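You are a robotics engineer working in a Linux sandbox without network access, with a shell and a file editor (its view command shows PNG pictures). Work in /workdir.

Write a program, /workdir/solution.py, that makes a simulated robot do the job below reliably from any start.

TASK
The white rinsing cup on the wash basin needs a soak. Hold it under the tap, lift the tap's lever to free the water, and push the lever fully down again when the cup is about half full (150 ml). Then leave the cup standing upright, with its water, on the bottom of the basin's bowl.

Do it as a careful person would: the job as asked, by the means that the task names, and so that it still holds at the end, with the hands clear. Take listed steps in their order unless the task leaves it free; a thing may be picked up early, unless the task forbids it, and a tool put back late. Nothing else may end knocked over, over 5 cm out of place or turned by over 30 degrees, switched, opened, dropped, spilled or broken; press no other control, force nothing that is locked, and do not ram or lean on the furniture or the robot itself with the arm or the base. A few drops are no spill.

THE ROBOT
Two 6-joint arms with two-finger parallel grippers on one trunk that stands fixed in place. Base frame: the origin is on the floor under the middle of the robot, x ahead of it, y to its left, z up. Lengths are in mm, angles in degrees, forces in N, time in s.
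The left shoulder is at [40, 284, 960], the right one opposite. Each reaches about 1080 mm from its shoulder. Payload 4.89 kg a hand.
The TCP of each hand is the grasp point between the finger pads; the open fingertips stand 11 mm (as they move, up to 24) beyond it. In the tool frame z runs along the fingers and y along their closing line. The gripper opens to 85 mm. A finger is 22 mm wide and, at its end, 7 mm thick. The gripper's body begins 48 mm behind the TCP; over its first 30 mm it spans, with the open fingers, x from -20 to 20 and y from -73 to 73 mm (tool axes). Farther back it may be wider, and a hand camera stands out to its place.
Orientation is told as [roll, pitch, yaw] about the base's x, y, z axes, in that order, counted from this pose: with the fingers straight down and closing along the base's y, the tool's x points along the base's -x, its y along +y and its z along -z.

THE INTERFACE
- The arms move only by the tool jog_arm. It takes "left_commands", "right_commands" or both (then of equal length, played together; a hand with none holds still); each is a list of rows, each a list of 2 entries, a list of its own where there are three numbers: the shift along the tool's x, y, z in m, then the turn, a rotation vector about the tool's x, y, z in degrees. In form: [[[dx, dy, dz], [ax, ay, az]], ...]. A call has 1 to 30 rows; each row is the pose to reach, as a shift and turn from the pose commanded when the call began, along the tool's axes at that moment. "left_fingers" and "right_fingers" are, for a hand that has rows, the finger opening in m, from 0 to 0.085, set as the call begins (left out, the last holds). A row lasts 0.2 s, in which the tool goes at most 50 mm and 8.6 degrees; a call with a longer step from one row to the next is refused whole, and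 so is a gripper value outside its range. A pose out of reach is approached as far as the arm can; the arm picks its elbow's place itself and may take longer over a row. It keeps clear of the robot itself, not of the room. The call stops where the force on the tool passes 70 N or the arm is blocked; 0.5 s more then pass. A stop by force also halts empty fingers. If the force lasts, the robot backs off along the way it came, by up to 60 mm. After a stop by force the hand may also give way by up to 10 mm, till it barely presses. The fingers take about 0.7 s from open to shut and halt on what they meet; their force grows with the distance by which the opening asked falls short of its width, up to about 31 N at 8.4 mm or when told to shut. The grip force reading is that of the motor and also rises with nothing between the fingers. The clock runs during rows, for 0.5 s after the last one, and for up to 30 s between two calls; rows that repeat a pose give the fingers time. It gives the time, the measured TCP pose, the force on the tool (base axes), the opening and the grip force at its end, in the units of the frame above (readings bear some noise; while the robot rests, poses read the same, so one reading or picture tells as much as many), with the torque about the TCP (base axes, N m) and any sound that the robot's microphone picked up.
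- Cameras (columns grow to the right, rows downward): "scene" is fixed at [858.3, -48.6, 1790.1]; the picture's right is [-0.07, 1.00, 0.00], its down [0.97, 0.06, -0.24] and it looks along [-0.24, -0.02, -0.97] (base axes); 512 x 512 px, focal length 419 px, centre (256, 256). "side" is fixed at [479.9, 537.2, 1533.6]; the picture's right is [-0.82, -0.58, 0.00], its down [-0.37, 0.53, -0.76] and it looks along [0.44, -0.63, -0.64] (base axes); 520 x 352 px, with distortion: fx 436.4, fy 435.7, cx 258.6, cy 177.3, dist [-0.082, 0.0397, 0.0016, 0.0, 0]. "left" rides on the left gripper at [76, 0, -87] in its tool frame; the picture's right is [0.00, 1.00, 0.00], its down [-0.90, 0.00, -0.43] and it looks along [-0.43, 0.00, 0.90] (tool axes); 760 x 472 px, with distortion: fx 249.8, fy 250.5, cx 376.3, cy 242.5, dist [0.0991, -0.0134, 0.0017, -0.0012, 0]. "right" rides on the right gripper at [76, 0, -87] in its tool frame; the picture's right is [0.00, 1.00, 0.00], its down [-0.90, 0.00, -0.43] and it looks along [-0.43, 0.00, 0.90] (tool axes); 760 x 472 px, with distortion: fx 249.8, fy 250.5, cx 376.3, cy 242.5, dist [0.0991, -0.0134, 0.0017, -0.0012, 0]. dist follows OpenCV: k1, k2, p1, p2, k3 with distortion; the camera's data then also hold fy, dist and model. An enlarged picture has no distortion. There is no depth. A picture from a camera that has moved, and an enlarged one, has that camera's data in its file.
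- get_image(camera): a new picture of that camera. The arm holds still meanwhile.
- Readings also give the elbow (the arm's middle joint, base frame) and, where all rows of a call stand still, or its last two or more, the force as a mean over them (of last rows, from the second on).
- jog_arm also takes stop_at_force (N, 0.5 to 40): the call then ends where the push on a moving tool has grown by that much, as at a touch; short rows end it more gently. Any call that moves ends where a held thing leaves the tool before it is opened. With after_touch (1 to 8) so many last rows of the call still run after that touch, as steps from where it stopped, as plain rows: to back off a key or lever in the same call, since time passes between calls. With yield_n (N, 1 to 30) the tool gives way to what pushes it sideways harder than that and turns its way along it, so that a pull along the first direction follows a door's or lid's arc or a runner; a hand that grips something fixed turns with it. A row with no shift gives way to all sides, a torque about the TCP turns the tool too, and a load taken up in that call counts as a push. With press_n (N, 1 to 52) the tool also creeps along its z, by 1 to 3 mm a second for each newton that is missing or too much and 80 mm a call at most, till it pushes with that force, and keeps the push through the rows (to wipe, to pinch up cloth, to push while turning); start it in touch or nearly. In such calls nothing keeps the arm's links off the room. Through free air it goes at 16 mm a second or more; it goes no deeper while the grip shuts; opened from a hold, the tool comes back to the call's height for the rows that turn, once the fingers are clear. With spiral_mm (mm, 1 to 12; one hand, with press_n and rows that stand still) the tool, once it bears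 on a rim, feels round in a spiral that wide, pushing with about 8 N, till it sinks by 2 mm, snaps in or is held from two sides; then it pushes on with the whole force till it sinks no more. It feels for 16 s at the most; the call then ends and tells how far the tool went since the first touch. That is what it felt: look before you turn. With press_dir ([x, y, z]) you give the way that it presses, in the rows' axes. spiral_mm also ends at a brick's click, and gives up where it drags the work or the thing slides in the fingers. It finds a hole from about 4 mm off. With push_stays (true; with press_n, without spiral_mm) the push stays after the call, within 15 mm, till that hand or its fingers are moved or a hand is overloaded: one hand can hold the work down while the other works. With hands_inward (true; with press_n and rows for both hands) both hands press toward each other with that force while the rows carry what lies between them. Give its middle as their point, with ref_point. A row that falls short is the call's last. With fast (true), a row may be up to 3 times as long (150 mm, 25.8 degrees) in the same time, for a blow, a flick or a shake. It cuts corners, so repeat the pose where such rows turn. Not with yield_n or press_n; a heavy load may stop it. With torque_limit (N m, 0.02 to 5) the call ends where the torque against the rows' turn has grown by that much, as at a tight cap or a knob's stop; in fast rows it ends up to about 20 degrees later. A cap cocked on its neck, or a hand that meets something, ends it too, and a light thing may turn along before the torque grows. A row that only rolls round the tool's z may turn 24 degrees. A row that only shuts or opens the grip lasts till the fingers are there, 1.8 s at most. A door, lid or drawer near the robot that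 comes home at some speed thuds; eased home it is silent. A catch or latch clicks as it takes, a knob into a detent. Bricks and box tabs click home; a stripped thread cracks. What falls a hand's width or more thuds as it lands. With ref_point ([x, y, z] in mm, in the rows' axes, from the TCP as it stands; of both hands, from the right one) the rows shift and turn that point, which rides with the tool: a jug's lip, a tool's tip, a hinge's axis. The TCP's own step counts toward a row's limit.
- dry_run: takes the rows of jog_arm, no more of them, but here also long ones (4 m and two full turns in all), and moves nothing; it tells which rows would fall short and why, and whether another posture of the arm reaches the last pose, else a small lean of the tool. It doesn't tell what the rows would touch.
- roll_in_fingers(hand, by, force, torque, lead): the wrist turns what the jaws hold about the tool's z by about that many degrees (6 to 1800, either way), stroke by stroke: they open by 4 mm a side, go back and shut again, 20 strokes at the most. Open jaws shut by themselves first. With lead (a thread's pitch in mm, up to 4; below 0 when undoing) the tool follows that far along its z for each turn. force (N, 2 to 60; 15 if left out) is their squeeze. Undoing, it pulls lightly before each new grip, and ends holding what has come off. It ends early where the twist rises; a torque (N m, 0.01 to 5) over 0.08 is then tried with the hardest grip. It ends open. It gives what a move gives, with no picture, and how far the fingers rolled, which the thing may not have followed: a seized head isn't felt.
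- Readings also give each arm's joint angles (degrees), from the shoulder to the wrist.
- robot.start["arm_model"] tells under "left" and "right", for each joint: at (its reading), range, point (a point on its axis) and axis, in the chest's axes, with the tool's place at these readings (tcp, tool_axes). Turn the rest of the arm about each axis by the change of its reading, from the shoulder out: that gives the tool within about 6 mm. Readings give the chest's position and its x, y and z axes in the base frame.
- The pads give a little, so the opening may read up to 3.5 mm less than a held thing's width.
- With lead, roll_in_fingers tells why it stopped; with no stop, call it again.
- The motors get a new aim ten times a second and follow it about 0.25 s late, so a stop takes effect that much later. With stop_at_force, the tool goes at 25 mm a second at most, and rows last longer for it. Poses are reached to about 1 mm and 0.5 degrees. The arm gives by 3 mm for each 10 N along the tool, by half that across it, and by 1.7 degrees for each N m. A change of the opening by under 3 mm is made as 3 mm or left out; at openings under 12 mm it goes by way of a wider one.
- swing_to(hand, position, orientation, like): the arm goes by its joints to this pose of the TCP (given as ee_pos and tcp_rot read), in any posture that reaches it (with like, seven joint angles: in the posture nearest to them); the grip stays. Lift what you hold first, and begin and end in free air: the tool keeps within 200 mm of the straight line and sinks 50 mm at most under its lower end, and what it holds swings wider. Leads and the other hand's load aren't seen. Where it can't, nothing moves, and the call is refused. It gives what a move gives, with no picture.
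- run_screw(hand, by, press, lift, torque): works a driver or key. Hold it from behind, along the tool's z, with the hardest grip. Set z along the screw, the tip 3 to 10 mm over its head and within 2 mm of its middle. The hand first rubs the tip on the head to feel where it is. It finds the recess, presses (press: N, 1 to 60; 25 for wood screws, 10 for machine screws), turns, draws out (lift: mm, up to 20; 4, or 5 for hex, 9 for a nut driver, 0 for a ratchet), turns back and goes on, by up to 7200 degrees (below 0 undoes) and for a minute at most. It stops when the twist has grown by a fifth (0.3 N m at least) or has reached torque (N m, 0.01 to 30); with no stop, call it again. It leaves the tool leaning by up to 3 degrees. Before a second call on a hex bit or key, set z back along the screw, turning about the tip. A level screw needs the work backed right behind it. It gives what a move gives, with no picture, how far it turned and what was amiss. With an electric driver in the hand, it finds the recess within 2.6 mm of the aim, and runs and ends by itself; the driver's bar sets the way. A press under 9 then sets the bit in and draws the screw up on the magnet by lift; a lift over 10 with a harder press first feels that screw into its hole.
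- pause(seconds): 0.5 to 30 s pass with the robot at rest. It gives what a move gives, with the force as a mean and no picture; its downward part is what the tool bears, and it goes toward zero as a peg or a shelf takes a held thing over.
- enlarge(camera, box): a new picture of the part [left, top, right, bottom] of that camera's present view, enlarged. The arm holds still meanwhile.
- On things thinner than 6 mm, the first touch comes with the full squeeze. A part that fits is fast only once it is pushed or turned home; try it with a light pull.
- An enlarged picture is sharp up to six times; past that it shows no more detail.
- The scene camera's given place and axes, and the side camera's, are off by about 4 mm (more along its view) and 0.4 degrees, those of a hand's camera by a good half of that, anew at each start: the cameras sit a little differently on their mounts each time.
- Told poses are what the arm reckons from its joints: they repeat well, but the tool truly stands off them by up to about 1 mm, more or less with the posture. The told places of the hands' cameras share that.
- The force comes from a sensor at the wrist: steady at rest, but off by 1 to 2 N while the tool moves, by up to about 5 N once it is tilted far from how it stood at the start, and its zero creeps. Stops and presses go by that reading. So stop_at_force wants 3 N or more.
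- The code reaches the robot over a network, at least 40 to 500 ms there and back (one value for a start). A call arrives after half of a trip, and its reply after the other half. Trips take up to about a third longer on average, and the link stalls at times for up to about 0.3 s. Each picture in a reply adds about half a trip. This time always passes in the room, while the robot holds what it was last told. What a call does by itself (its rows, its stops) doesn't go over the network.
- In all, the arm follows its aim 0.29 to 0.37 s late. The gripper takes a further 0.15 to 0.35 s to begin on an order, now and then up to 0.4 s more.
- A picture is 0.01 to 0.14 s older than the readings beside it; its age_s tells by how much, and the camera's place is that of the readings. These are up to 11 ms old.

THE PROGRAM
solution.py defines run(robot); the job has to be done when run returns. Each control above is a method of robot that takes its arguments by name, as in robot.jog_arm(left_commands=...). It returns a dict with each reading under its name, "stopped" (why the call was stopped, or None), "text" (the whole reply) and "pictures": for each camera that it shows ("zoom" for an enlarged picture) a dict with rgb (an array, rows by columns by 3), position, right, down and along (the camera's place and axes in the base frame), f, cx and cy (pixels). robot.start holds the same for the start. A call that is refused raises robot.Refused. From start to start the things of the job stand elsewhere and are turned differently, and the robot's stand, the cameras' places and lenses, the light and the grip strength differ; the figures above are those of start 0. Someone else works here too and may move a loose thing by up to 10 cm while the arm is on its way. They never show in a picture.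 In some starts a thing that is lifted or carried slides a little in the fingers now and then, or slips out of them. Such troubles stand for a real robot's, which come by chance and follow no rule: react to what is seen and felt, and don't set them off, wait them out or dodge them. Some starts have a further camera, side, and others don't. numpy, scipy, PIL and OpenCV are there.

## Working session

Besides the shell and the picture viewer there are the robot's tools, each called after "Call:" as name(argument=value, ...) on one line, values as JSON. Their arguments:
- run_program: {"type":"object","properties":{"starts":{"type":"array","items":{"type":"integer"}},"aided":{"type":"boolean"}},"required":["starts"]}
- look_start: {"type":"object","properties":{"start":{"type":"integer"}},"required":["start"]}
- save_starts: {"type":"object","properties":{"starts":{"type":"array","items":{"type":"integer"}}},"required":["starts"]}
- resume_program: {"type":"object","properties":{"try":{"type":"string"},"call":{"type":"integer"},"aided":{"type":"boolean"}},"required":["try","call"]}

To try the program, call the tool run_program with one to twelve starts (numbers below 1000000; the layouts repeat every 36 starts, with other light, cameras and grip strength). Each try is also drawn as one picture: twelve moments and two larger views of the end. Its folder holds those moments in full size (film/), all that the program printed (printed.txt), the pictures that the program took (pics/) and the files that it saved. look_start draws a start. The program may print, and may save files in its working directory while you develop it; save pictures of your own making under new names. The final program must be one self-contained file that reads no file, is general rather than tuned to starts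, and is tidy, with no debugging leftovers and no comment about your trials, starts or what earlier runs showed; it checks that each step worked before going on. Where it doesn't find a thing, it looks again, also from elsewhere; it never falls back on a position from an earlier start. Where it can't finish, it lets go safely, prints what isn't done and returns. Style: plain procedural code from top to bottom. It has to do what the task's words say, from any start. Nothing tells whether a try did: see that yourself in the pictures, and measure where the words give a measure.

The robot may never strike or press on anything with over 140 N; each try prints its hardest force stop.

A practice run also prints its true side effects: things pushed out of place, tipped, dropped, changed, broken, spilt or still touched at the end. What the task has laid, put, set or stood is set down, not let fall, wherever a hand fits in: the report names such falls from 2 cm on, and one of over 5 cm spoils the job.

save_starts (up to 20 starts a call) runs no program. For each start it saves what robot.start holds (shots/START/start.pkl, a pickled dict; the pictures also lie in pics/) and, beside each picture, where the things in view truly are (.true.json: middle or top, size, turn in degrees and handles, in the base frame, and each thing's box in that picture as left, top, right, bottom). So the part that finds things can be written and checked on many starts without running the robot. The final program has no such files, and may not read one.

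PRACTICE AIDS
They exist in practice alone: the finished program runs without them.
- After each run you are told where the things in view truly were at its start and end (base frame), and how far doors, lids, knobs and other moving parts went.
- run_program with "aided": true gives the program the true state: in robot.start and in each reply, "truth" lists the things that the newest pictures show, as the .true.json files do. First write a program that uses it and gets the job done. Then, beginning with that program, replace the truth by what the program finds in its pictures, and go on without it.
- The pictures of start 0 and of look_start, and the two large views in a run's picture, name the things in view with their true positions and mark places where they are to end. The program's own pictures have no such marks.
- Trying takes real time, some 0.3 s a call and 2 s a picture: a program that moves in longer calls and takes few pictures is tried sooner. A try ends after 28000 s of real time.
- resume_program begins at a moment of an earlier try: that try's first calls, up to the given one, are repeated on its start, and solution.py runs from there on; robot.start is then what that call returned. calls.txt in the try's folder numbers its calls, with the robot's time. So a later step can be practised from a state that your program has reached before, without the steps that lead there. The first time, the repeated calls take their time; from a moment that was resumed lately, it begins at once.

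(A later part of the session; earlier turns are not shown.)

```bash
cd /workdir/dev
for s in 52 160 232; do echo "--- $s"; grep -h "shift_basin\|fit_fixture whole" ../runs/023_start$s/debug.txt; awk '/== fill_cup/{f=1} f' ../runs/023_start$s/debug.txt | grep "^#[0-9]* t[0-9.]* jog\|==" | head -16 | sed 's/ w8[.0-9]* cup ([^)]*)//' | cut -c1-230; done; for s in 16 88 124 196 268 340; do grep -h "shift_basin" ../runs/023_start$s/debug.txt | tail -1; done; cat ../runs/023_start304/debug.txt | cut -c1-200
```

```text
--- 52
    shift_basin (array([ 0.91, -2.87,  0.28]), np.float64(-0.64)) 0.00s
    fit_fixture whole_basin_outline [-1.55  1.12 -1.5   1.27] q 0.28 0.29s
    shift_basin (array([ 0.62, -0.98, -1.22]), np.float64(0.63)) 0.00s
== fill_cup
== pour
#23 t43.7 jog R [100.6, 85.1, 854.1] F[0.3, -0.2, -0.9] w7.6 cup ([66.5, 97.6, 805.0], 6) lever 0.0 collar -0.0 
#24 t45.8 jog R [102.6, 79.3, 866.2] F[0.8, 2.4, -2.0] w7.6 cup ([68.6, 91.2, 817.0], 6) lever 2.4 collar 0.6 
#25 t47.1 jog R [100.7, 84.6, 854.4] F[0.7, -0.2, -0.2] w7.6 cup ([67.2, 96.9, 805.0], 6) lever 2.5 collar 0.9 
#26 t51.8 jog R [82.6, 49.8, 851.7] F[0.7, 1.4, 0.5] w7.6 cup ([67.9, 12.7, 806.0], 1) lever 2.5 collar 0.9 
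== shut_tap
#65 t86.7 jog R [65.6, 111.3, 854.8] F[-0.1, -0.2, -1.7] w7.6 cup ([50.9, 73.5, 809.0], 1) lever 2.5 collar 0.9 
#66 t91.3 jog R [110.9, 66.1, 959.3] F[-0.2, 0.5, -2.5] w7.6 cup ([72.8, 78.5, 913.0], 1) lever 2.5 collar 0.9 
#67 t92.7 jog R [137.8, 61.7, 942.6] F[-0.5, 1.3, -2.1] w7.6 cup ([104.7, 73.5, 893.0], 6) lever 2.5 collar 0.9 
#68 t95.2 jog R [135.7, 68.0, 931.7] F[0.2, 1.3, -0.3] w7.6 cup ([102.5, 79.9, 882.0], 6) lever -0.0 collar 1.1 STOP stopped in row 9 (right hand): the force on the tool changed by as much as was asked; the commanded pose now lies
#70 t98.2 jog R [136.8, 67.6, 931.7] F[0.6, 1.8, 0.7] w7.6 cup ([103.9, 79.9, 882.0], 7) lever -0.0 collar 1.5 STOP stopped in row 6 (right hand): the force on the tool changed by as much as was asked; the commanded pose now lies 
#72 t101.0 jog R [111.0, 64.4, 958.3] F[0.5, -0.2, -2.5] w7.6 cup ([72.8, 77.1, 913.0], 1) lever -0.0 collar 2.0 
#73 t105.7 jog R [64.3, 109.0, 855.1] F[0.0, -0.2, -1.3] w7.6 cup ([48.8, 71.4, 809.0], 1) lever -0.0 collar 2.0 
#74 t107.5 jog R [81.2, 49.5, 852.3] F[2.8, 5.1, -1.0] w7.6 cup ([65.8, 12.0, 806.0], 1) lever -0.0 collar 2.0 
== shut_tap
--- 160
    shift_basin (array([0.32, 2.31, 4.56]), np.float64(3.32)) 0.00s
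    fit_fixture whole_basin_outline [ 2.79 -2.08 -5.37 -2.45] q 0.26 0.30s
    shift_basin (array([ 1.02, -1.1 , -0.81]), np.float64(0.87)) 0.00s
== fill_cup
== pour
#23 t41.0 jog R [99.4, 84.3, 854.5] F[-3.1, 2.2, -0.1] w6.8 cup ([67.2, 94.0, 798.0], 9) lever -0.0 collar -0.0 
#24 t43.0 jog R [102.0, 79.4, 866.1] F[-0.1, 2.9, -2.6] w6.8 cup ([70.7, 89.1, 809.0], 10) lever 2.5 collar 0.5 
#25 t44.1 jog R [99.3, 84.3, 855.1] F[-3.3, 1.9, 2.1] w6.8 cup ([67.2, 94.0, 798.0], 10) lever 2.6 collar 0.6 
#26 t48.7 jog R [82.7, 50.7, 855.2] F[0.4, 1.4, -0.7] w6.8 cup ([68.6, 12.0, 803.0], 3) lever 2.6 collar 0.6 
== shut_tap
#37 t59.6 jog R [66.4, 115.7, 859.9] F[0.0, 2.1, -1.2] w6.8 cup ([49.5, 75.0, 810.0], 1) lever 2.6 collar 0.6 
#38 t63.0 jog R [95.3, 84.1, 931.1] F[0.7, 1.6, -1.5] w6.5 cup ([53.0, 79.9, 874.0], 4) lever 2.6 collar 0.6 STOP stopped in row 14 (right hand): the arm was blocked (hand on something outside); the commanded pose is now the measu
== let_go
== shut_tap
#40 t67.5 jog R [66.1, 114.2, 858.9] F[0.1, 1.8, -1.1] w6.5 cup ([48.8, 75.7, 801.0], 5) lever 2.6 collar 0.6 
#41 t71.6 jog R [82.9, 84.3, 927.1] F[1.2, 0.9, -1.0] w6.5 cup ([40.3, 77.1, 870.0], 4) lever 2.6 collar 0.6 STOP stopped in row 14 (right hand): the arm was blocked (hand on something outside); the commanded pose is now the measu
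== stand_cup
#43 t76.1 jog R [37.1, 54.2, 859.3] F[0.8, 1.6, -1.1] w6.5 cup ([20.5, 14.8, 801.0], 5) lever 2.6 collar 0.6 
#45 t78.8 jog R [23.8, 39.2, 803.7] F[0.1, 1.7, -1.4] w6.5 cup ([0.7, -2.1, 749.0], 1) lever 2.6 collar 0.6 
--- 232
    shift_basin (array([ 3.2 , -2.71,  9.53]), np.float64(0.53)) 0.00s
    fit_fixture whole_basin_outline [ -5.97  -0.43 -11.03  -0.07] q 0.23 0.41s
    shift_basin (array([-1.36,  1.16, -1.5 ]), np.float64(0.46)) 0.00s
== fill_cup
== pour
#23 t38.8 jog R [100.5, 84.4, 853.8] F[-0.6, -0.2, -0.4] w7.7 cup ([64.3, 96.9, 804.0], 6) lever 0.0 collar -0.0 
#24 t40.7 jog R [102.1, 78.9, 865.7] F[0.0, 1.4, -3.2] w7.7 cup ([65.8, 91.2, 816.0], 6) lever 0.6 collar 0.3 
#25 t41.8 jog R [100.5, 85.2, 854.7] F[-1.4, 0.1, -0.8] w7.7 cup ([65.1, 97.6, 805.0], 6) lever 0.7 collar 0.4 
#26 t46.3 jog R [83.9, 50.2, 853.3] F[0.1, 0.4, -0.1] w7.7 cup ([66.5, 12.7, 807.0], 0) lever 0.7 collar 0.4 
== shut_tap
#39 t57.0 jog R [66.4, 111.8, 855.9] F[0.3, -0.4, 0.0] w7.7 cup ([48.8, 74.2, 810.0], 0) lever 0.7 collar 0.4 
#40 t61.5 jog R [111.9, 64.4, 959.9] F[-0.9, 0.2, -1.1] w7.7 cup ([72.1, 77.8, 914.0], 1) lever 0.7 collar 0.4 
#41 t62.6 jog R [138.0, 61.1, 942.0] F[-0.3, -0.1, -0.4] w7.7 cup ([102.5, 74.2, 893.0], 6) lever 0.7 collar 0.4 
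#42 t65.1 jog R [136.2, 66.7, 930.8] F[-1.1, 1.1, 0.2] w7.7 cup ([101.1, 79.9, 881.0], 6) lever -0.0 collar 1.2 STOP stopped in row 10 (right hand): the force on the tool changed by as much as was asked; the commanded pose now lie
#44 t67.9 jog R [135.9, 68.1, 930.3] F[-0.8, -0.1, 1.6] w7.7 cup ([100.4, 80.6, 880.0], 7) lever -0.0 collar 2.6 STOP stopped in row 6 (right hand): the force on the tool changed by as much as was asked; the commanded pose now lie
#46 t70.2 jog R [112.7, 63.5, 959.7] F[-0.8, -0.6, -1.2] w7.7 cup ([72.8, 77.1, 914.0], 0) lever -0.0 collar 2.6 
#47 t74.8 jog R [66.2, 110.6, 855.8] F[-1.0, 0.6, 0.6] w7.7 cup ([48.1, 73.5, 810.0], 1) lever -0.0 collar 2.6 
#48 t76.4 jog R [83.3, 48.9, 852.4] F[1.3, 0.5, 0.5] w7.7 cup ([66.5, 11.3, 807.0], 0) lever -0.0 collar 2.6 
== pour
    shift_basin (array([-1.49,  0.59, -0.78]), np.float64(-0.02)) 0.00s
    shift_basin (array([ 0.32,  3.15, -0.84]), np.float64(-0.39)) 0.00s
    shift_basin (array([ 0.76,  1.99, -0.19]), np.float64(-0.17)) 0.00s
    shift_basin (array([-1.37, -2.11,  1.62]), np.float64(1.24)) 0.00s
    shift_basin (array([ 0.39,  1.88, -0.99]), np.float64(-0.1)) 0.00s
    shift_basin (array([-1.42,  0.41,  0.67]), np.float64(0.23)) 0.00s
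== locate_basin
    mount_error [ 0.13 -0.86  0.06] 0.28s
    mount_error [ 2.71 -3.55  0.22] 0.11s
    search_basin None 2.04s
#1 t5.0 jog L [329.3, 304.6, 1016.2] F[-0.4, -1.1, 1.8] w85.3 R [329.3, -267.0, 1030.3] F[1.8, -0.5, -4.3] w85.3 cup ([173.2, 77.1, 868.0], 0) lever None collar None 
image reply ['stopped', 'text', 'taken', 'truth', 'pictures'] taken
    search_basin None 2.61s
#4 t9.3 jog L [329.4, 305.2, 1016.3] F[-0.2, -1.5, 1.9] w85.3 R [329.5, -266.3, 1030.2] F[2.0, -0.1, -4.1] w85.3 cup ([173.2, 77.1, 868.0], 0) lever None collar None 
    search_basin None 3.34s
#7 t14.9 jog L [329.4, 305.0, 1016.6] F[0.4, -0.4, 1.9] w85.3 R [329.6, -266.2, 1030.5] F[1.8, -0.3, -4.1] w85.3 cup ([173.2, 77.1, 868.0], 0) lever None collar None 
    search_basin None 4.17s
== let_go
```

```bash
cd /workdir; ls; ls dev; wc -l dev/*.py
```

```text
dev
pics
runs
shots
solution.py
start0
v
c1.py
c10.py
c11.py
c12.py
c13.py
c14.py
c15.py
c16.py
c17.py
c2.py
c20.py
c21.py
c22.py
c23.py
c24.py
c25.py
c26.py
c27.py
c28.py
c3.py
c30.py
c31.py
c32.py
c33.py
c34.py
c35.py
c36.py
c37.py
c4.py
c5.py
c6.py
c7.py
c8.py
c9.py
cal.pkl
drop.py
dv.py
e1.py
e2.py
e3.py
e4.py
e5.py
e6.py
e7.py
geo.py
lib0.py
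lib1.py
main.py
main_v1.py
model.py
off.py
rep.py
s1.py
see.py
show.py
summ.py
summ2.py
t1.py
t2.py
wrap.py
x1.py
    17 dev/c1.py
    18 dev/c10.py
    13 dev/c11.py
     9 dev/c12.py
    26 dev/c13.py
    20 dev/c14.py
    27 dev/c15.py
    22 dev/c16.py
    16 dev/c17.py
    37 dev/c2.py
     6 dev/c20.py
     9 dev/c21.py
    18 dev/c22.py
    10 dev/c23.py
     4 dev/c24.py
    22 dev/c25.py
    12 dev/c26.py
    12 dev/c27.py
    19 dev/c28.py
    14 dev/c3.py
    27 dev/c30.py
     7 dev/c31.py
     7 dev/c32.py
    25 dev/c33.py
    24 dev/c34.py
     7 dev/c35.py
     9 dev/c36.py
    21 dev/c37.py
    36 dev/c4.py
    19 dev/c5.py
    11 dev/c6.py
    23 dev/c7.py
    20 dev/c8.py
    16 dev/c9.py
    16 dev/drop.py
    49 dev/dv.py
    15 dev/e1.py
    18 dev/e2.py
    43 dev/e3.py
    21 dev/e4.py
    59 dev/e5.py
    28 dev/e6.py
    75 dev/e7.py
    62 dev/geo.py
    73 dev/lib0.py
    26 dev/lib1.py
   805 dev/main.py
   726 dev/main_v1.py
    72 dev/model.py
    34 dev/off.py
     8 dev/rep.py
    10 dev/s1.py
   207 dev/see.py
     4 dev/show.py
    21 dev/summ.py
    15 dev/summ2.py
    20 dev/t1.py
    24 dev/t2.py
    65 dev/wrap.py
    27 dev/x1.py
  3106 total
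```

```bash
cd /workdir; sed -n 1,420p dev/main.py
```

```text
"""Half fill the rinsing cup at the tap and stand it on the bottom of the basin's bowl.

The left hand holds the cup by its rim; the right hand works the lever and watches the water rise.
Where the left arm can't reach the basin, the right hand holds the cup and works the lever with its knuckle.
Things are found by fitting their outlines to the edges in the pictures.
Lengths are in mm, angles in degrees, water in ml. Places are given in the basin's frame:
origin on the floor under the drain, x toward the wall, y to the left, z up.
"""
import cv2
import numpy as np
from scipy.spatial.transform import Rotation

HANDS = ("left", "right")
UP = np.array([0.0, 0.0, 1.0])
RNG = np.random.default_rng(0)

# A hand camera's place and its axes (right, down, along) in the tool frame, and edges of the open gripper.
LENS = np.array([75.8, 0.0, -86.6])
LENS_AXES = np.array([[0.0, -0.9026, -0.4305], [1.0, 0.0, 0.0], [0.0, -0.4305, 0.9026]])
GRIPPER_LINES = [[(8, 42.6, 11.6), (-8.5, 42.6, 11.4)], [(-10.6, 42.6, 8), (-10.7, 42.6, -25)],
                 [(11.2, 49.2, 6), (11.2, 49.2, 0)], [(12, 14, -48.9), (12, 7.7, -48.9), (11.8, 0, -50.8)]]

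# The basin's left half: outer rim, edge of the bowl, joint with the wall.
BASIN_LINES = [
    [(x, y, 789) for x, y in [(200, 253), (50, 253), (-30, 248), (-91, 236), (-140, 206), (-173, 164), (-195, 109),
                              (-206, 45), (-206, 0)]],
    [(x, y, 803) for x, y in [(50, 204), (0, 207), (-51, 203), (-101, 179), (-132, 141), (-152, 81), (-156, 30), (-156, 0)]],
    [(230, 200, 826), (230, 0, 826)]]
DRAIN = np.array([0.2, -0.5, 672.3])
NOZZLE = np.array([91.0, 3.7, 870.0])
LEVER_TIP = np.array([163.3, 61.8, 935.7])
LEVER_KNEE = np.array([172.6, 33.0, 927.6])
LEVER_PIVOT = np.array([183.0, 4.0, 905.0])
LEVER_HINGE = np.array([0.9435, 0.3312, 0.0])
LEVER_RISE = np.array([0.149, -0.424, 0.893])

# The edges of the cup's lip (see round_outline), and places of the middle of its rim.
LIP_RINGS = [(-1.5, 39.7, -80, 80, 22), (-1.2, 43.7, 80, 280, 26), (-9.5, 43.7, -80, 80, 14)]
RIM_ON_LEDGE = 916
RIM_ON_DRAIN = 772
OVER_BOWL = np.array([20.0, 15.0, 858.0])
BESIDE_SPOUT = np.array([50.0, 75.0, 858.0])
ABOVE_SPOUT = np.array([75.0, 80.0, 962.0])

# The two ways to work: how far the hand with the cup leans back, the side where it takes the cup on the ledge,
# where it holds the rim under the tap, and the sector of the cup's far wall that the right camera sees there.
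TWO_HANDED = {"hands": HANDS, "holder": "left", "lean": 30, "side": 90, "under tap": (67, 3, 855), "sector": (-20, 70)}
ONE_HANDED = {"hands": ["right"], "holder": "right", "lean": 0, "side": 105, "under tap": (67, 13, 855), "sector": (-45, 12)}
LEFT_REACH = 1020  # from the left arm's foot to the nozzle

# Where the lever's tip lies in the tool frame when the outer finger's knuckle touches it from below and from above.
OVER_KNUCKLE = np.array([0.0, 53.0, -84.0])
UNDER_KNUCKLE = np.array([0.0, 29.0, -14.0])

WANTED_WATER = 150
SHUTTING_TIME = 1.2  # seconds from the order to the last drop
STATE = {}


class CupLost(Exception):
    """The cup is no longer in the fingers."""


# ---------------------------------------------------------------- geometry

def unit(v):
    v = np.asarray(v, float)
    return v / np.linalg.norm(v, axis=-1, keepdims=True)


def turn_about(axis, degrees):
    return Rotation.from_rotvec(axis * degrees, degrees=True).as_matrix()


def turn_onto(a, b):
    """The shortest turn that brings direction a onto direction b."""
    return Rotation.from_quat([*np.cross(a, b), 1 + a @ b]).as_matrix()


def tilt_of(axis):
    return np.degrees(np.arccos(np.clip(axis[2], -1, 1)))


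def to_basin(place, axes):
    return (place - STATE["origin"]) @ STATE["turn"], STATE["turn"].T @ axes


def to_base(place, axes):
    return STATE["origin"] + STATE["turn"] @ place, STATE["turn"] @ axes


def shift_basin(stand):
    """Move the basin's frame by x, y, z and yaw, given in that frame."""
    STATE["origin"], STATE["turn"] = to_base(stand[:3], turn_about(UP, stand[3]))


def camera_pose(eye, target):
    """The tool pose that puts a hand's camera at eye and points it at target."""
    along = unit(np.subtract(target, eye))
    right = unit(np.cross(UP, along))
    axes = np.c_[right, np.cross(along, right), along] @ LENS_AXES.T
    return eye - axes @ LENS, axes


def pinch_pose(rim, axis, bearing, radius=39.5):
    """The tool pose that pinches the cup's wall on the side given by bearing, leaning outward and back."""
    axes = Rotation.from_euler("YXY", (180, 17, -STATE["lean"]), degrees=True).as_matrix()
    turn = turn_onto(UP, axis) @ turn_about(UP, bearing - 90)
    return rim + turn @ (-STATE["lean"] / 5, radius + 3, -5), turn @ axes


def knuckle_pose(touching, rise):
    """The pose of the hand with the cup in which a point of it touches the shut lever, or stands higher by rise."""
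    axes = pinch_pose(np.zeros(3), unit((-0.115, 0.042, 1)), -20)[1]
    return LEVER_TIP - 4 * unit(LEVER_TIP - LEVER_KNEE) + rise * LEVER_RISE - axes @ touching, axes


def lever_pose(lift=0.0, back=0.0):
    """The tool pose that holds the lever lifted by that angle, or stands back from it."""
    rod = unit(LEVER_TIP - LEVER_KNEE)
    along = turn_about(rod, 57) @ unit(LEVER_HINGE - (LEVER_HINGE @ rod) * rod)
    closing = np.cross(rod, along)
    along = unit(along + 0.035 * rod)
    turn = turn_about(LEVER_HINGE, lift)
    place = LEVER_TIP - 9.5 * rod - (13 + back) * along
    return LEVER_PIVOT + turn @ (place - LEVER_PIVOT), turn @ np.c_[np.cross(closing, along), closing, along]


# ---------------------------------------------------------------- fitting outlines to pictures

def make_view(picture, frame, offset=(0, 0, 0)):
    """A picture with its camera's data in the given frame; offset corrects the camera's place along its own axes."""
    origin, turn = frame
    axes = turn.T @ np.array([picture["right"], picture["down"], picture["along"]], float).T
    view = {key: float(picture[key]) for key in ("f", "cx", "cy")}
    view.update(fy=float(picture.get("fy", picture["f"])), dist=[float(k) for k in picture.get("dist", [0] * 5)],
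                eye=(picture["position"] - origin) @ turn + axes @ offset, axes=axes, rgb=picture["rgb"], fields={})
    return view


def edge_field(rgb):
    """Thin edges as doubled-angle normals whose length saturates with the contrast."""
    smooth = cv2.GaussianBlur(rgb.astype(np.float32), (0, 0), 1.1)
    layers = np.dstack([smooth.mean(2), (smooth[..., 0] - smooth[..., 2]) / 2])
    dx, dy = cv2.Sobel(layers, -1, 1, 0), cv2.Sobel(layers, -1, 0, 1)
    cos2, sin2 = (dx * dx - dy * dy).sum(2), (2 * dx * dy).sum(2)
    power, angle = np.hypot(cos2, sin2), np.arctan2(sin2, cos2) / 2
    rows, cols = np.indices(power.shape, np.float32)
    ridge = np.ones(power.shape, bool)
    for side in (-1, 1):
        ridge &= power >= cv2.remap(power, cols + side * np.cos(angle), rows + side * np.sin(angle), cv2.INTER_LINEAR)
    gain = ridge / (power + 10 * np.median(power) + 1e-6)
    return np.dstack([cos2 * gain, sin2 * gain]).astype(np.float32)


def project(view, points):
    """Pixel columns and rows of points; what lies behind or far beside the camera lands off the picture."""
    x, y, z = np.moveaxis(((points - view["eye"]) @ view["axes"]).astype(np.float32), -1, 0)
    z = np.maximum(z, 1)
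    x, y = x / z, y / z
    k1, k2, p1, p2, _ = view["dist"]
    r = np.minimum(x * x + y * y, 3)
    swell = 1 + r * (k1 + r * k2)
    x, y = x * swell + 2 * p1 * x * y + p2 * (r + 2 * x * x), y * swell + p1 * (r + 2 * y * y) + 2 * p2 * x * y
    return np.where(r < 3, view["cx"] + view["f"] * x, -99), view["cy"] + view["fy"] * y


def support(view, outline, blur):
    """For each point of each outline, from about 0 to 1: how well an edge of its direction runs through it."""
    fields = view["fields"]
    if not fields:
        fields[0] = edge_field(view["rgb"])
    if blur not in fields:
        fields[blur] = cv2.GaussianBlur(fields[0], (0, 0), blur) * (2.5 * blur)
    points, tangents = outline
    u, v = project(view, points)
    u2, v2 = project(view, points + tangents)
    du, dv = u2 - u, v2 - v
    field = cv2.remap(fields[blur], u, v, cv2.INTER_LINEAR)
    return (field[..., 0] * (dv * dv - du * du) - field[..., 1] * 2 * du * dv) / (du * du + dv * dv + 1e-9)


def climb(score, guess, spread, blurs, count=160):
    """Cross-entropy search for the parameters that score best, on ever sharper edges."""
    mean, root = np.array(guess, float), np.diag(np.array(spread, float))
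    for blur in blurs:
        for _ in range(4):
            tries = mean + RNG.normal(size=(count, len(mean))) @ root.T
            best = tries[np.argsort(score(tries, blur))[-count // 8:]]
            steps = best - mean
            root = np.linalg.cholesky(0.75 * steps.T @ steps / len(best) + 0.25 * root @ root.T)
            mean = best.mean(0)
    return mean, score(mean[None], blurs[-1])[0]


def mirrored_outline(lines, spacing):
    """Points and tangents along polylines and along their mirror images in y."""
    points, tangents = [], []
    for line in [np.array(line) * (1, side, 1) for line in lines for side in (-1, 1)]:
        for a, b in zip(line, line[1:]):
            count = max(1, round(np.linalg.norm(b - a) / spacing))
            points += [a + (b - a) * (i + 0.5) / count for i in range(count)]
            tangents += [unit(b - a)] * count
    return np.array(points), np.array(tangents)


def round_outline(eye, foot, axis, rings=(), walls=()):
    """Outline of a round thing seen from eye, for many poses (rows of foot and axis) at once.

    rings: (height, radius, first and last angle from the side facing the eye, points);
    walls: (lower height, its radius, upper height, its radius, points on each side).
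    """
    foot, axis = (a[:, None] for a in np.broadcast_arrays(np.atleast_2d(foot), unit(np.atleast_2d(axis))))
    rise = ((eye - foot) * axis).sum(-1, keepdims=True)
    out = eye - foot - rise * axis
    reach, front = np.linalg.norm(out, axis=-1, keepdims=True), unit(out)
    side = np.cross(axis, front)
    points, tangents = [], []
    for height, radius, first, last, count in rings:
        angle = np.radians(first + (last - first) * (np.arange(count) + 0.5) / count)[:, None]
        points.append(foot + height * axis + radius * (np.cos(angle) * front + np.sin(angle) * side))
        tangents.append(np.cos(angle) * side - np.sin(angle) * front)
    for low, low_radius, high, high_radius, count in walls:
        flare = (high_radius - low_radius) / (high - low)
        cos = np.clip((low_radius + flare * (rise - low)) / reach, -1, 1)
        along = ((high - low) * (np.arange(count) + 0.5) / count)[:, None]
        for sign in (-1, 1):
            radial = cos * front + sign * np.sqrt(1 - cos * cos) * side
            points.append(foot + (low + along) * axis + (low_radius + flare * along) * radial)
            tangents.append(np.broadcast_to(axis + flare * radial, points[-1].shape))
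    return np.concatenate(points, 1), np.concatenate(tangents, 1)


def joined(outlines):
    return tuple(np.vstack([outline[i].reshape(-1, 3) for outline in outlines]) for i in (0, 1))


def placed(outline, stands):
    """An outline moved to many stands (rows of x, y, z and yaw)."""
    turns = turn_about(UP, stands[:, 3:]).transpose(0, 2, 1)
    return outline[0] @ turns + stands[:, None, :3], outline[1] @ turns


def cup_outline(eye, rim, axis):
    return round_outline(eye, rim, axis, LIP_RINGS + [(-93.8, 33.7, -80, 80, 16)], [(-90, 34.1, -18, 38.8, 12)])


def drain_outline(eye):
    around = np.radians(np.arange(30, 360, 60))
    holes = DRAIN + 12 * np.c_[np.cos(around), np.sin(around), np.zeros(6)]
    return joined([round_outline(eye, DRAIN, UP, [(0, 25.9, -180, 180, 30)]),
                   round_outline(eye, holes, UP, [(0, 2.9, -180, 180, 6)])])


def tap_outline(eye):
    """Body, lever, spout and nozzle of the tap, and the overflow ring under it."""
    body = [(822, 26.2, -90, 90, 14), (882.4, 21.8, -80, 80, 12), (896.4, 21.8, -80, 80, 12), (910.3, 21.6, -180, 180, 18)]
    return joined([
        round_outline(eye, (183.7, 3.5, 0), UP, body, [(832, 22.3, 905, 22, 10)]),
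        round_outline(eye, LEVER_KNEE, LEVER_TIP - LEVER_KNEE, [(31.3, 5.5, -180, 180, 8)], [(0, 5.5, 31, 5.5, 10)]),
        round_outline(eye, (155, 5.1, 863.8), (-69.3, -1.4, 27.6), [(74.6, 10.9, -180, 180, 12)], [(0, 12.2, 65, 10.9, 10)]),
        round_outline(eye, NOZZLE, UP, [(0, 8.2, -100, 100, 6)]),
        round_outline(eye, (112.4, -0.4, 772), (-1, 0, 0.4), [(0, 7.5, -180, 180, 12)])])


def whole_basin_outline(eye):
    return joined([tap_outline(eye), drain_outline(eye), mirrored_outline(BASIN_LINES, 30)])


def mount_error(view):
    """How far a hand camera sits off its told place, from where its view (in the tool frame) shows the open gripper."""
    points, tangents = mirrored_outline(GRIPPER_LINES, 0.8)

    def score(tries, blur):
        return support(view, (points - (tries @ view["axes"].T)[:, None], tangents), blur).mean(1)

    error, quality = climb(score, [0, 0, 0], [2, 2, 3.5], (4, 2, 1))
    return error if quality > 0.4 else np.zeros(3)


def search_basin(views):
    """The stand (base frame) of a basin that faces the robot, or None if no stand fits clearly best."""
    outline = mirrored_outline(BASIN_LINES, 30)

    def score(stands, blur):
        outlines = placed(outline, stands)
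        return sum(support(view, outlines, blur).sum(1) for view in views)

    x, y, turn = np.mgrid[-100:1150:25, -1000:1001:25, -48:49:8].reshape(3, -1)
    stands = np.c_[x, y, 0 * x, turn + np.degrees(np.arctan2(y, x))][abs(np.hypot(x, y) - 800) < 300]
    scores = np.concatenate([score(part, 7) for part in np.array_split(stands, 20)])
    fits = []
    for _ in range(8):
        guess = stands[np.argmax(scores)]
        scores[np.linalg.norm((stands - guess) * (1, 1, 1, 4), axis=1) < 70] = -np.inf
        fits.append(climb(score, guess, (15, 15, 3, 4), (5, 3, 2), 80))
    best, agreement = max(fits, key=lambda fit: fit[1])
    rivals = [other for stand, other in fits if np.linalg.norm(stand - best) > 70]
    return best if agreement > max([40] + rivals) * 1.3 else None


def fit_fixture(views, outline_from, spread, blurs=(3, 2, 1)):
    """How a fixed part stands off its expected place (x, y, z and yaw), and the quality of the fit."""
    outlines = [outline_from(view["eye"]) for view in views]

    def score(tries, blur):
        fit = np.mean([support(view, placed(outline, tries), blur).mean(1) for view, outline in zip(views, outlines)], 0)
        return fit - 0.002 * ((tries / spread) ** 2).sum(1)

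    return climb(score, np.zeros(4), spread, blurs)


def fit_cup(views, rim, axis, spread, blurs=(4, 2, 2, 1)):
    """The middle of the cup's rim, its axis and the quality of the fit. spread: mm sideways, mm up, tilt."""
    across = np.linalg.svd([axis])[2][1:]
    spread = np.array(spread)[[0, 0, 1, 2, 2]]

    def score(tries, blur):
        rims, axes = rim + tries[:, :3], axis + tries[:, 3:] @ across
        fit = np.mean([support(view, cup_outline(view["eye"], rims, axes), blur).mean(1) for view in views], 0)
        return fit - 0.004 * ((tries / spread) ** 2).sum(1)

    best, quality = climb(score, np.zeros(5), spread, blurs)
    return rim + best[:3], unit(axis + best[3:] @ across), quality


def align_rim(view, rim, axis):
    """The rim moved sideways to where this one view shows it, which cancels the camera's own error."""
    def score(tries, blur):
        lips = round_outline(view["eye"], rim + tries @ np.eye(2, 3), axis, LIP_RINGS)
        return support(view, lips, blur).mean(1) - 0.002 * (tries ** 2).sum(1)

    return rim + climb(score, (0, 0), (1.5, 1.5), (4, 2), 80)[0] @ np.eye(2, 3)


def search_cup(views):
    """The rim and axis of the cup where it rests on the ledge or in the bowl, or None."""
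    x, y = np.mgrid[135:200:5, -215:216:5].reshape(2, -1)
    on_ledge = np.c_[x, y, 0 * x + RIM_ON_LEDGE], np.tile(UP, (len(x), 1))
    x, y, lean = np.mgrid[-40:41:5, -40:41:5, 0.1:0.31:0.1].reshape(3, -1)
    axes = unit(UP - lean[:, None] * np.c_[x, y, 0 * x] / np.maximum(np.hypot(x, y), 12)[:, None])
    in_bowl = np.c_[x, y, RIM_ON_DRAIN - 96 + np.hypot(x, y) / 4] + 96 * axes, axes
    fits = []
    for rims, axes in (on_ledge, in_bowl):
        best = np.argmax(sum(support(view, cup_outline(view["eye"], rims, axes), 3).mean(1) for view in views))
        fits.append(fit_cup(views, rims[best], axes[best], (4, 2, 0.04)))
    rim, axis, quality = max(fits, key=lambda fit: fit[2])
    return (rim, axis) if quality > 0.28 else None


def sight_gap(eye, points, a, b):
    """How closely the lines of sight to the points pass the stretch from a to b."""
    offsets = np.linspace(a, b, 8) - eye
    return np.sqrt(np.maximum((offsets ** 2).sum(1) - (unit(points - eye) @ offsets.T) ** 2, 0)).min(-1)


def water_in(view, rim, axis):
    """The water in the cup under the tap, from the level where its far inner wall turns bluish; 0 if none shows."""
    eye, rim = view["eye"], align_rim(view, rim, axis)
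    depths = np.arange(10, 92, 0.5)
    radii = 37.5 - 0.066 * depths
    outward = turn_about(UP, np.arange(*STATE["sector"], 1.5)[:, None]) @ unit((rim - eye) * (1, 1, 0))
    wall = rim - depths[:, None, None] * axis / axis[2] + radii[:, None, None] * outward
    u, v = project(view, wall)
    mouth = wall + (eye - wall) * (((rim - wall) @ axis) / ((eye - wall) @ axis))[..., None]
    height, width = view["rgb"].shape[:2]
    seen = (u > 1) & (u < width - 2) & (v > 1) & (v < height - 2) & (np.linalg.norm(mouth - rim, axis=2) < 37)
    for a, b, radius in (((120, 4, 878), (89, 3.7, 890), 13.5), (NOZZLE, NOZZLE + 15 * UP, 10), (NOZZLE, NOZZLE - 70 * UP, 5)):
        seen &= sight_gap(eye, wall, a, b) > radius
    colour = cv2.remap(cv2.GaussianBlur(view["rgb"].astype(np.float32), (0, 0), 0.8), u, v, cv2.INTER_LINEAR) + 3
    blueness = np.where(seen, np.log(colour[..., 2] / colour[..., 0]), np.nan)
    bands = (blueness[:-2] + blueness[1:-1] + blueness[2:]) / 3
    steps = bands[6:] - bands[:-6]
    counts = np.isfinite(steps).sum(1)
    strength = np.nansum(steps, 1) / np.maximum(counts, 1) * np.sqrt(np.minimum(counts, 16))
    if strength.max() < 0.13:
        return 0.0
    level = np.argmax(strength) + 4
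    return np.pi / 3000 * (92.5 - depths[level]) * (31.4 ** 2 + 31.4 * radii[level] + radii[level] ** 2)


# ---------------------------------------------------------------- moving and looking

def reading(hand, name):
    return STATE["reply"][hand + "_" + name]


def told_pose(hand):
    """The tool's measured place and axes in the base frame."""
    turn = Rotation.from_euler("xyz", reading(hand, "tcp_rot"), degrees=True).as_matrix()
    return np.array(reading(hand, "ee_pos"), float), turn * (-1, 1, -1)


def tool_pose(hand):
    return to_basin(*told_pose(hand))


def aimed_pose(hand):
    return to_basin(*STATE["aim"][hand])


def shifted(pose, shift):
    return pose[0] + shift, pose[1]


def move(robot, goals, speed=200, spin=42, wait=0, **options):
    """Ease the hands to their goals, after a number of rows of waiting. Tells whether they arrived."""
    starts = {hand: STATE["aim"][hand] for hand in goals}
    ends = {hand: to_base(*goals[hand]) for hand in goals}
    turns = {hand: Rotation.from_matrix(starts[hand][1].T @ ends[hand][1]).as_rotvec(degrees=True) for hand in goals}
    seconds = max(max(np.linalg.norm(ends[hand][0] - starts[hand][0]) / speed, np.linalg.norm(turns[hand]) / spin)
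                  for hand in goals)
    steps = np.linspace(0, 1, max(2, int(np.ceil(1.5 * seconds / 0.2))) + 1)[1:]
    shares = np.r_[np.zeros(wait), steps * steps * (3 - 2 * steps)]
    done = 0
    for first in range(0, len(shares), 30):
        part, rows = shares[first:first + 30], {}
        for hand in goals:
            way = ends[hand][0] - starts[hand][0]
            along = way @ STATE["aim"][hand][1] / 1000
```

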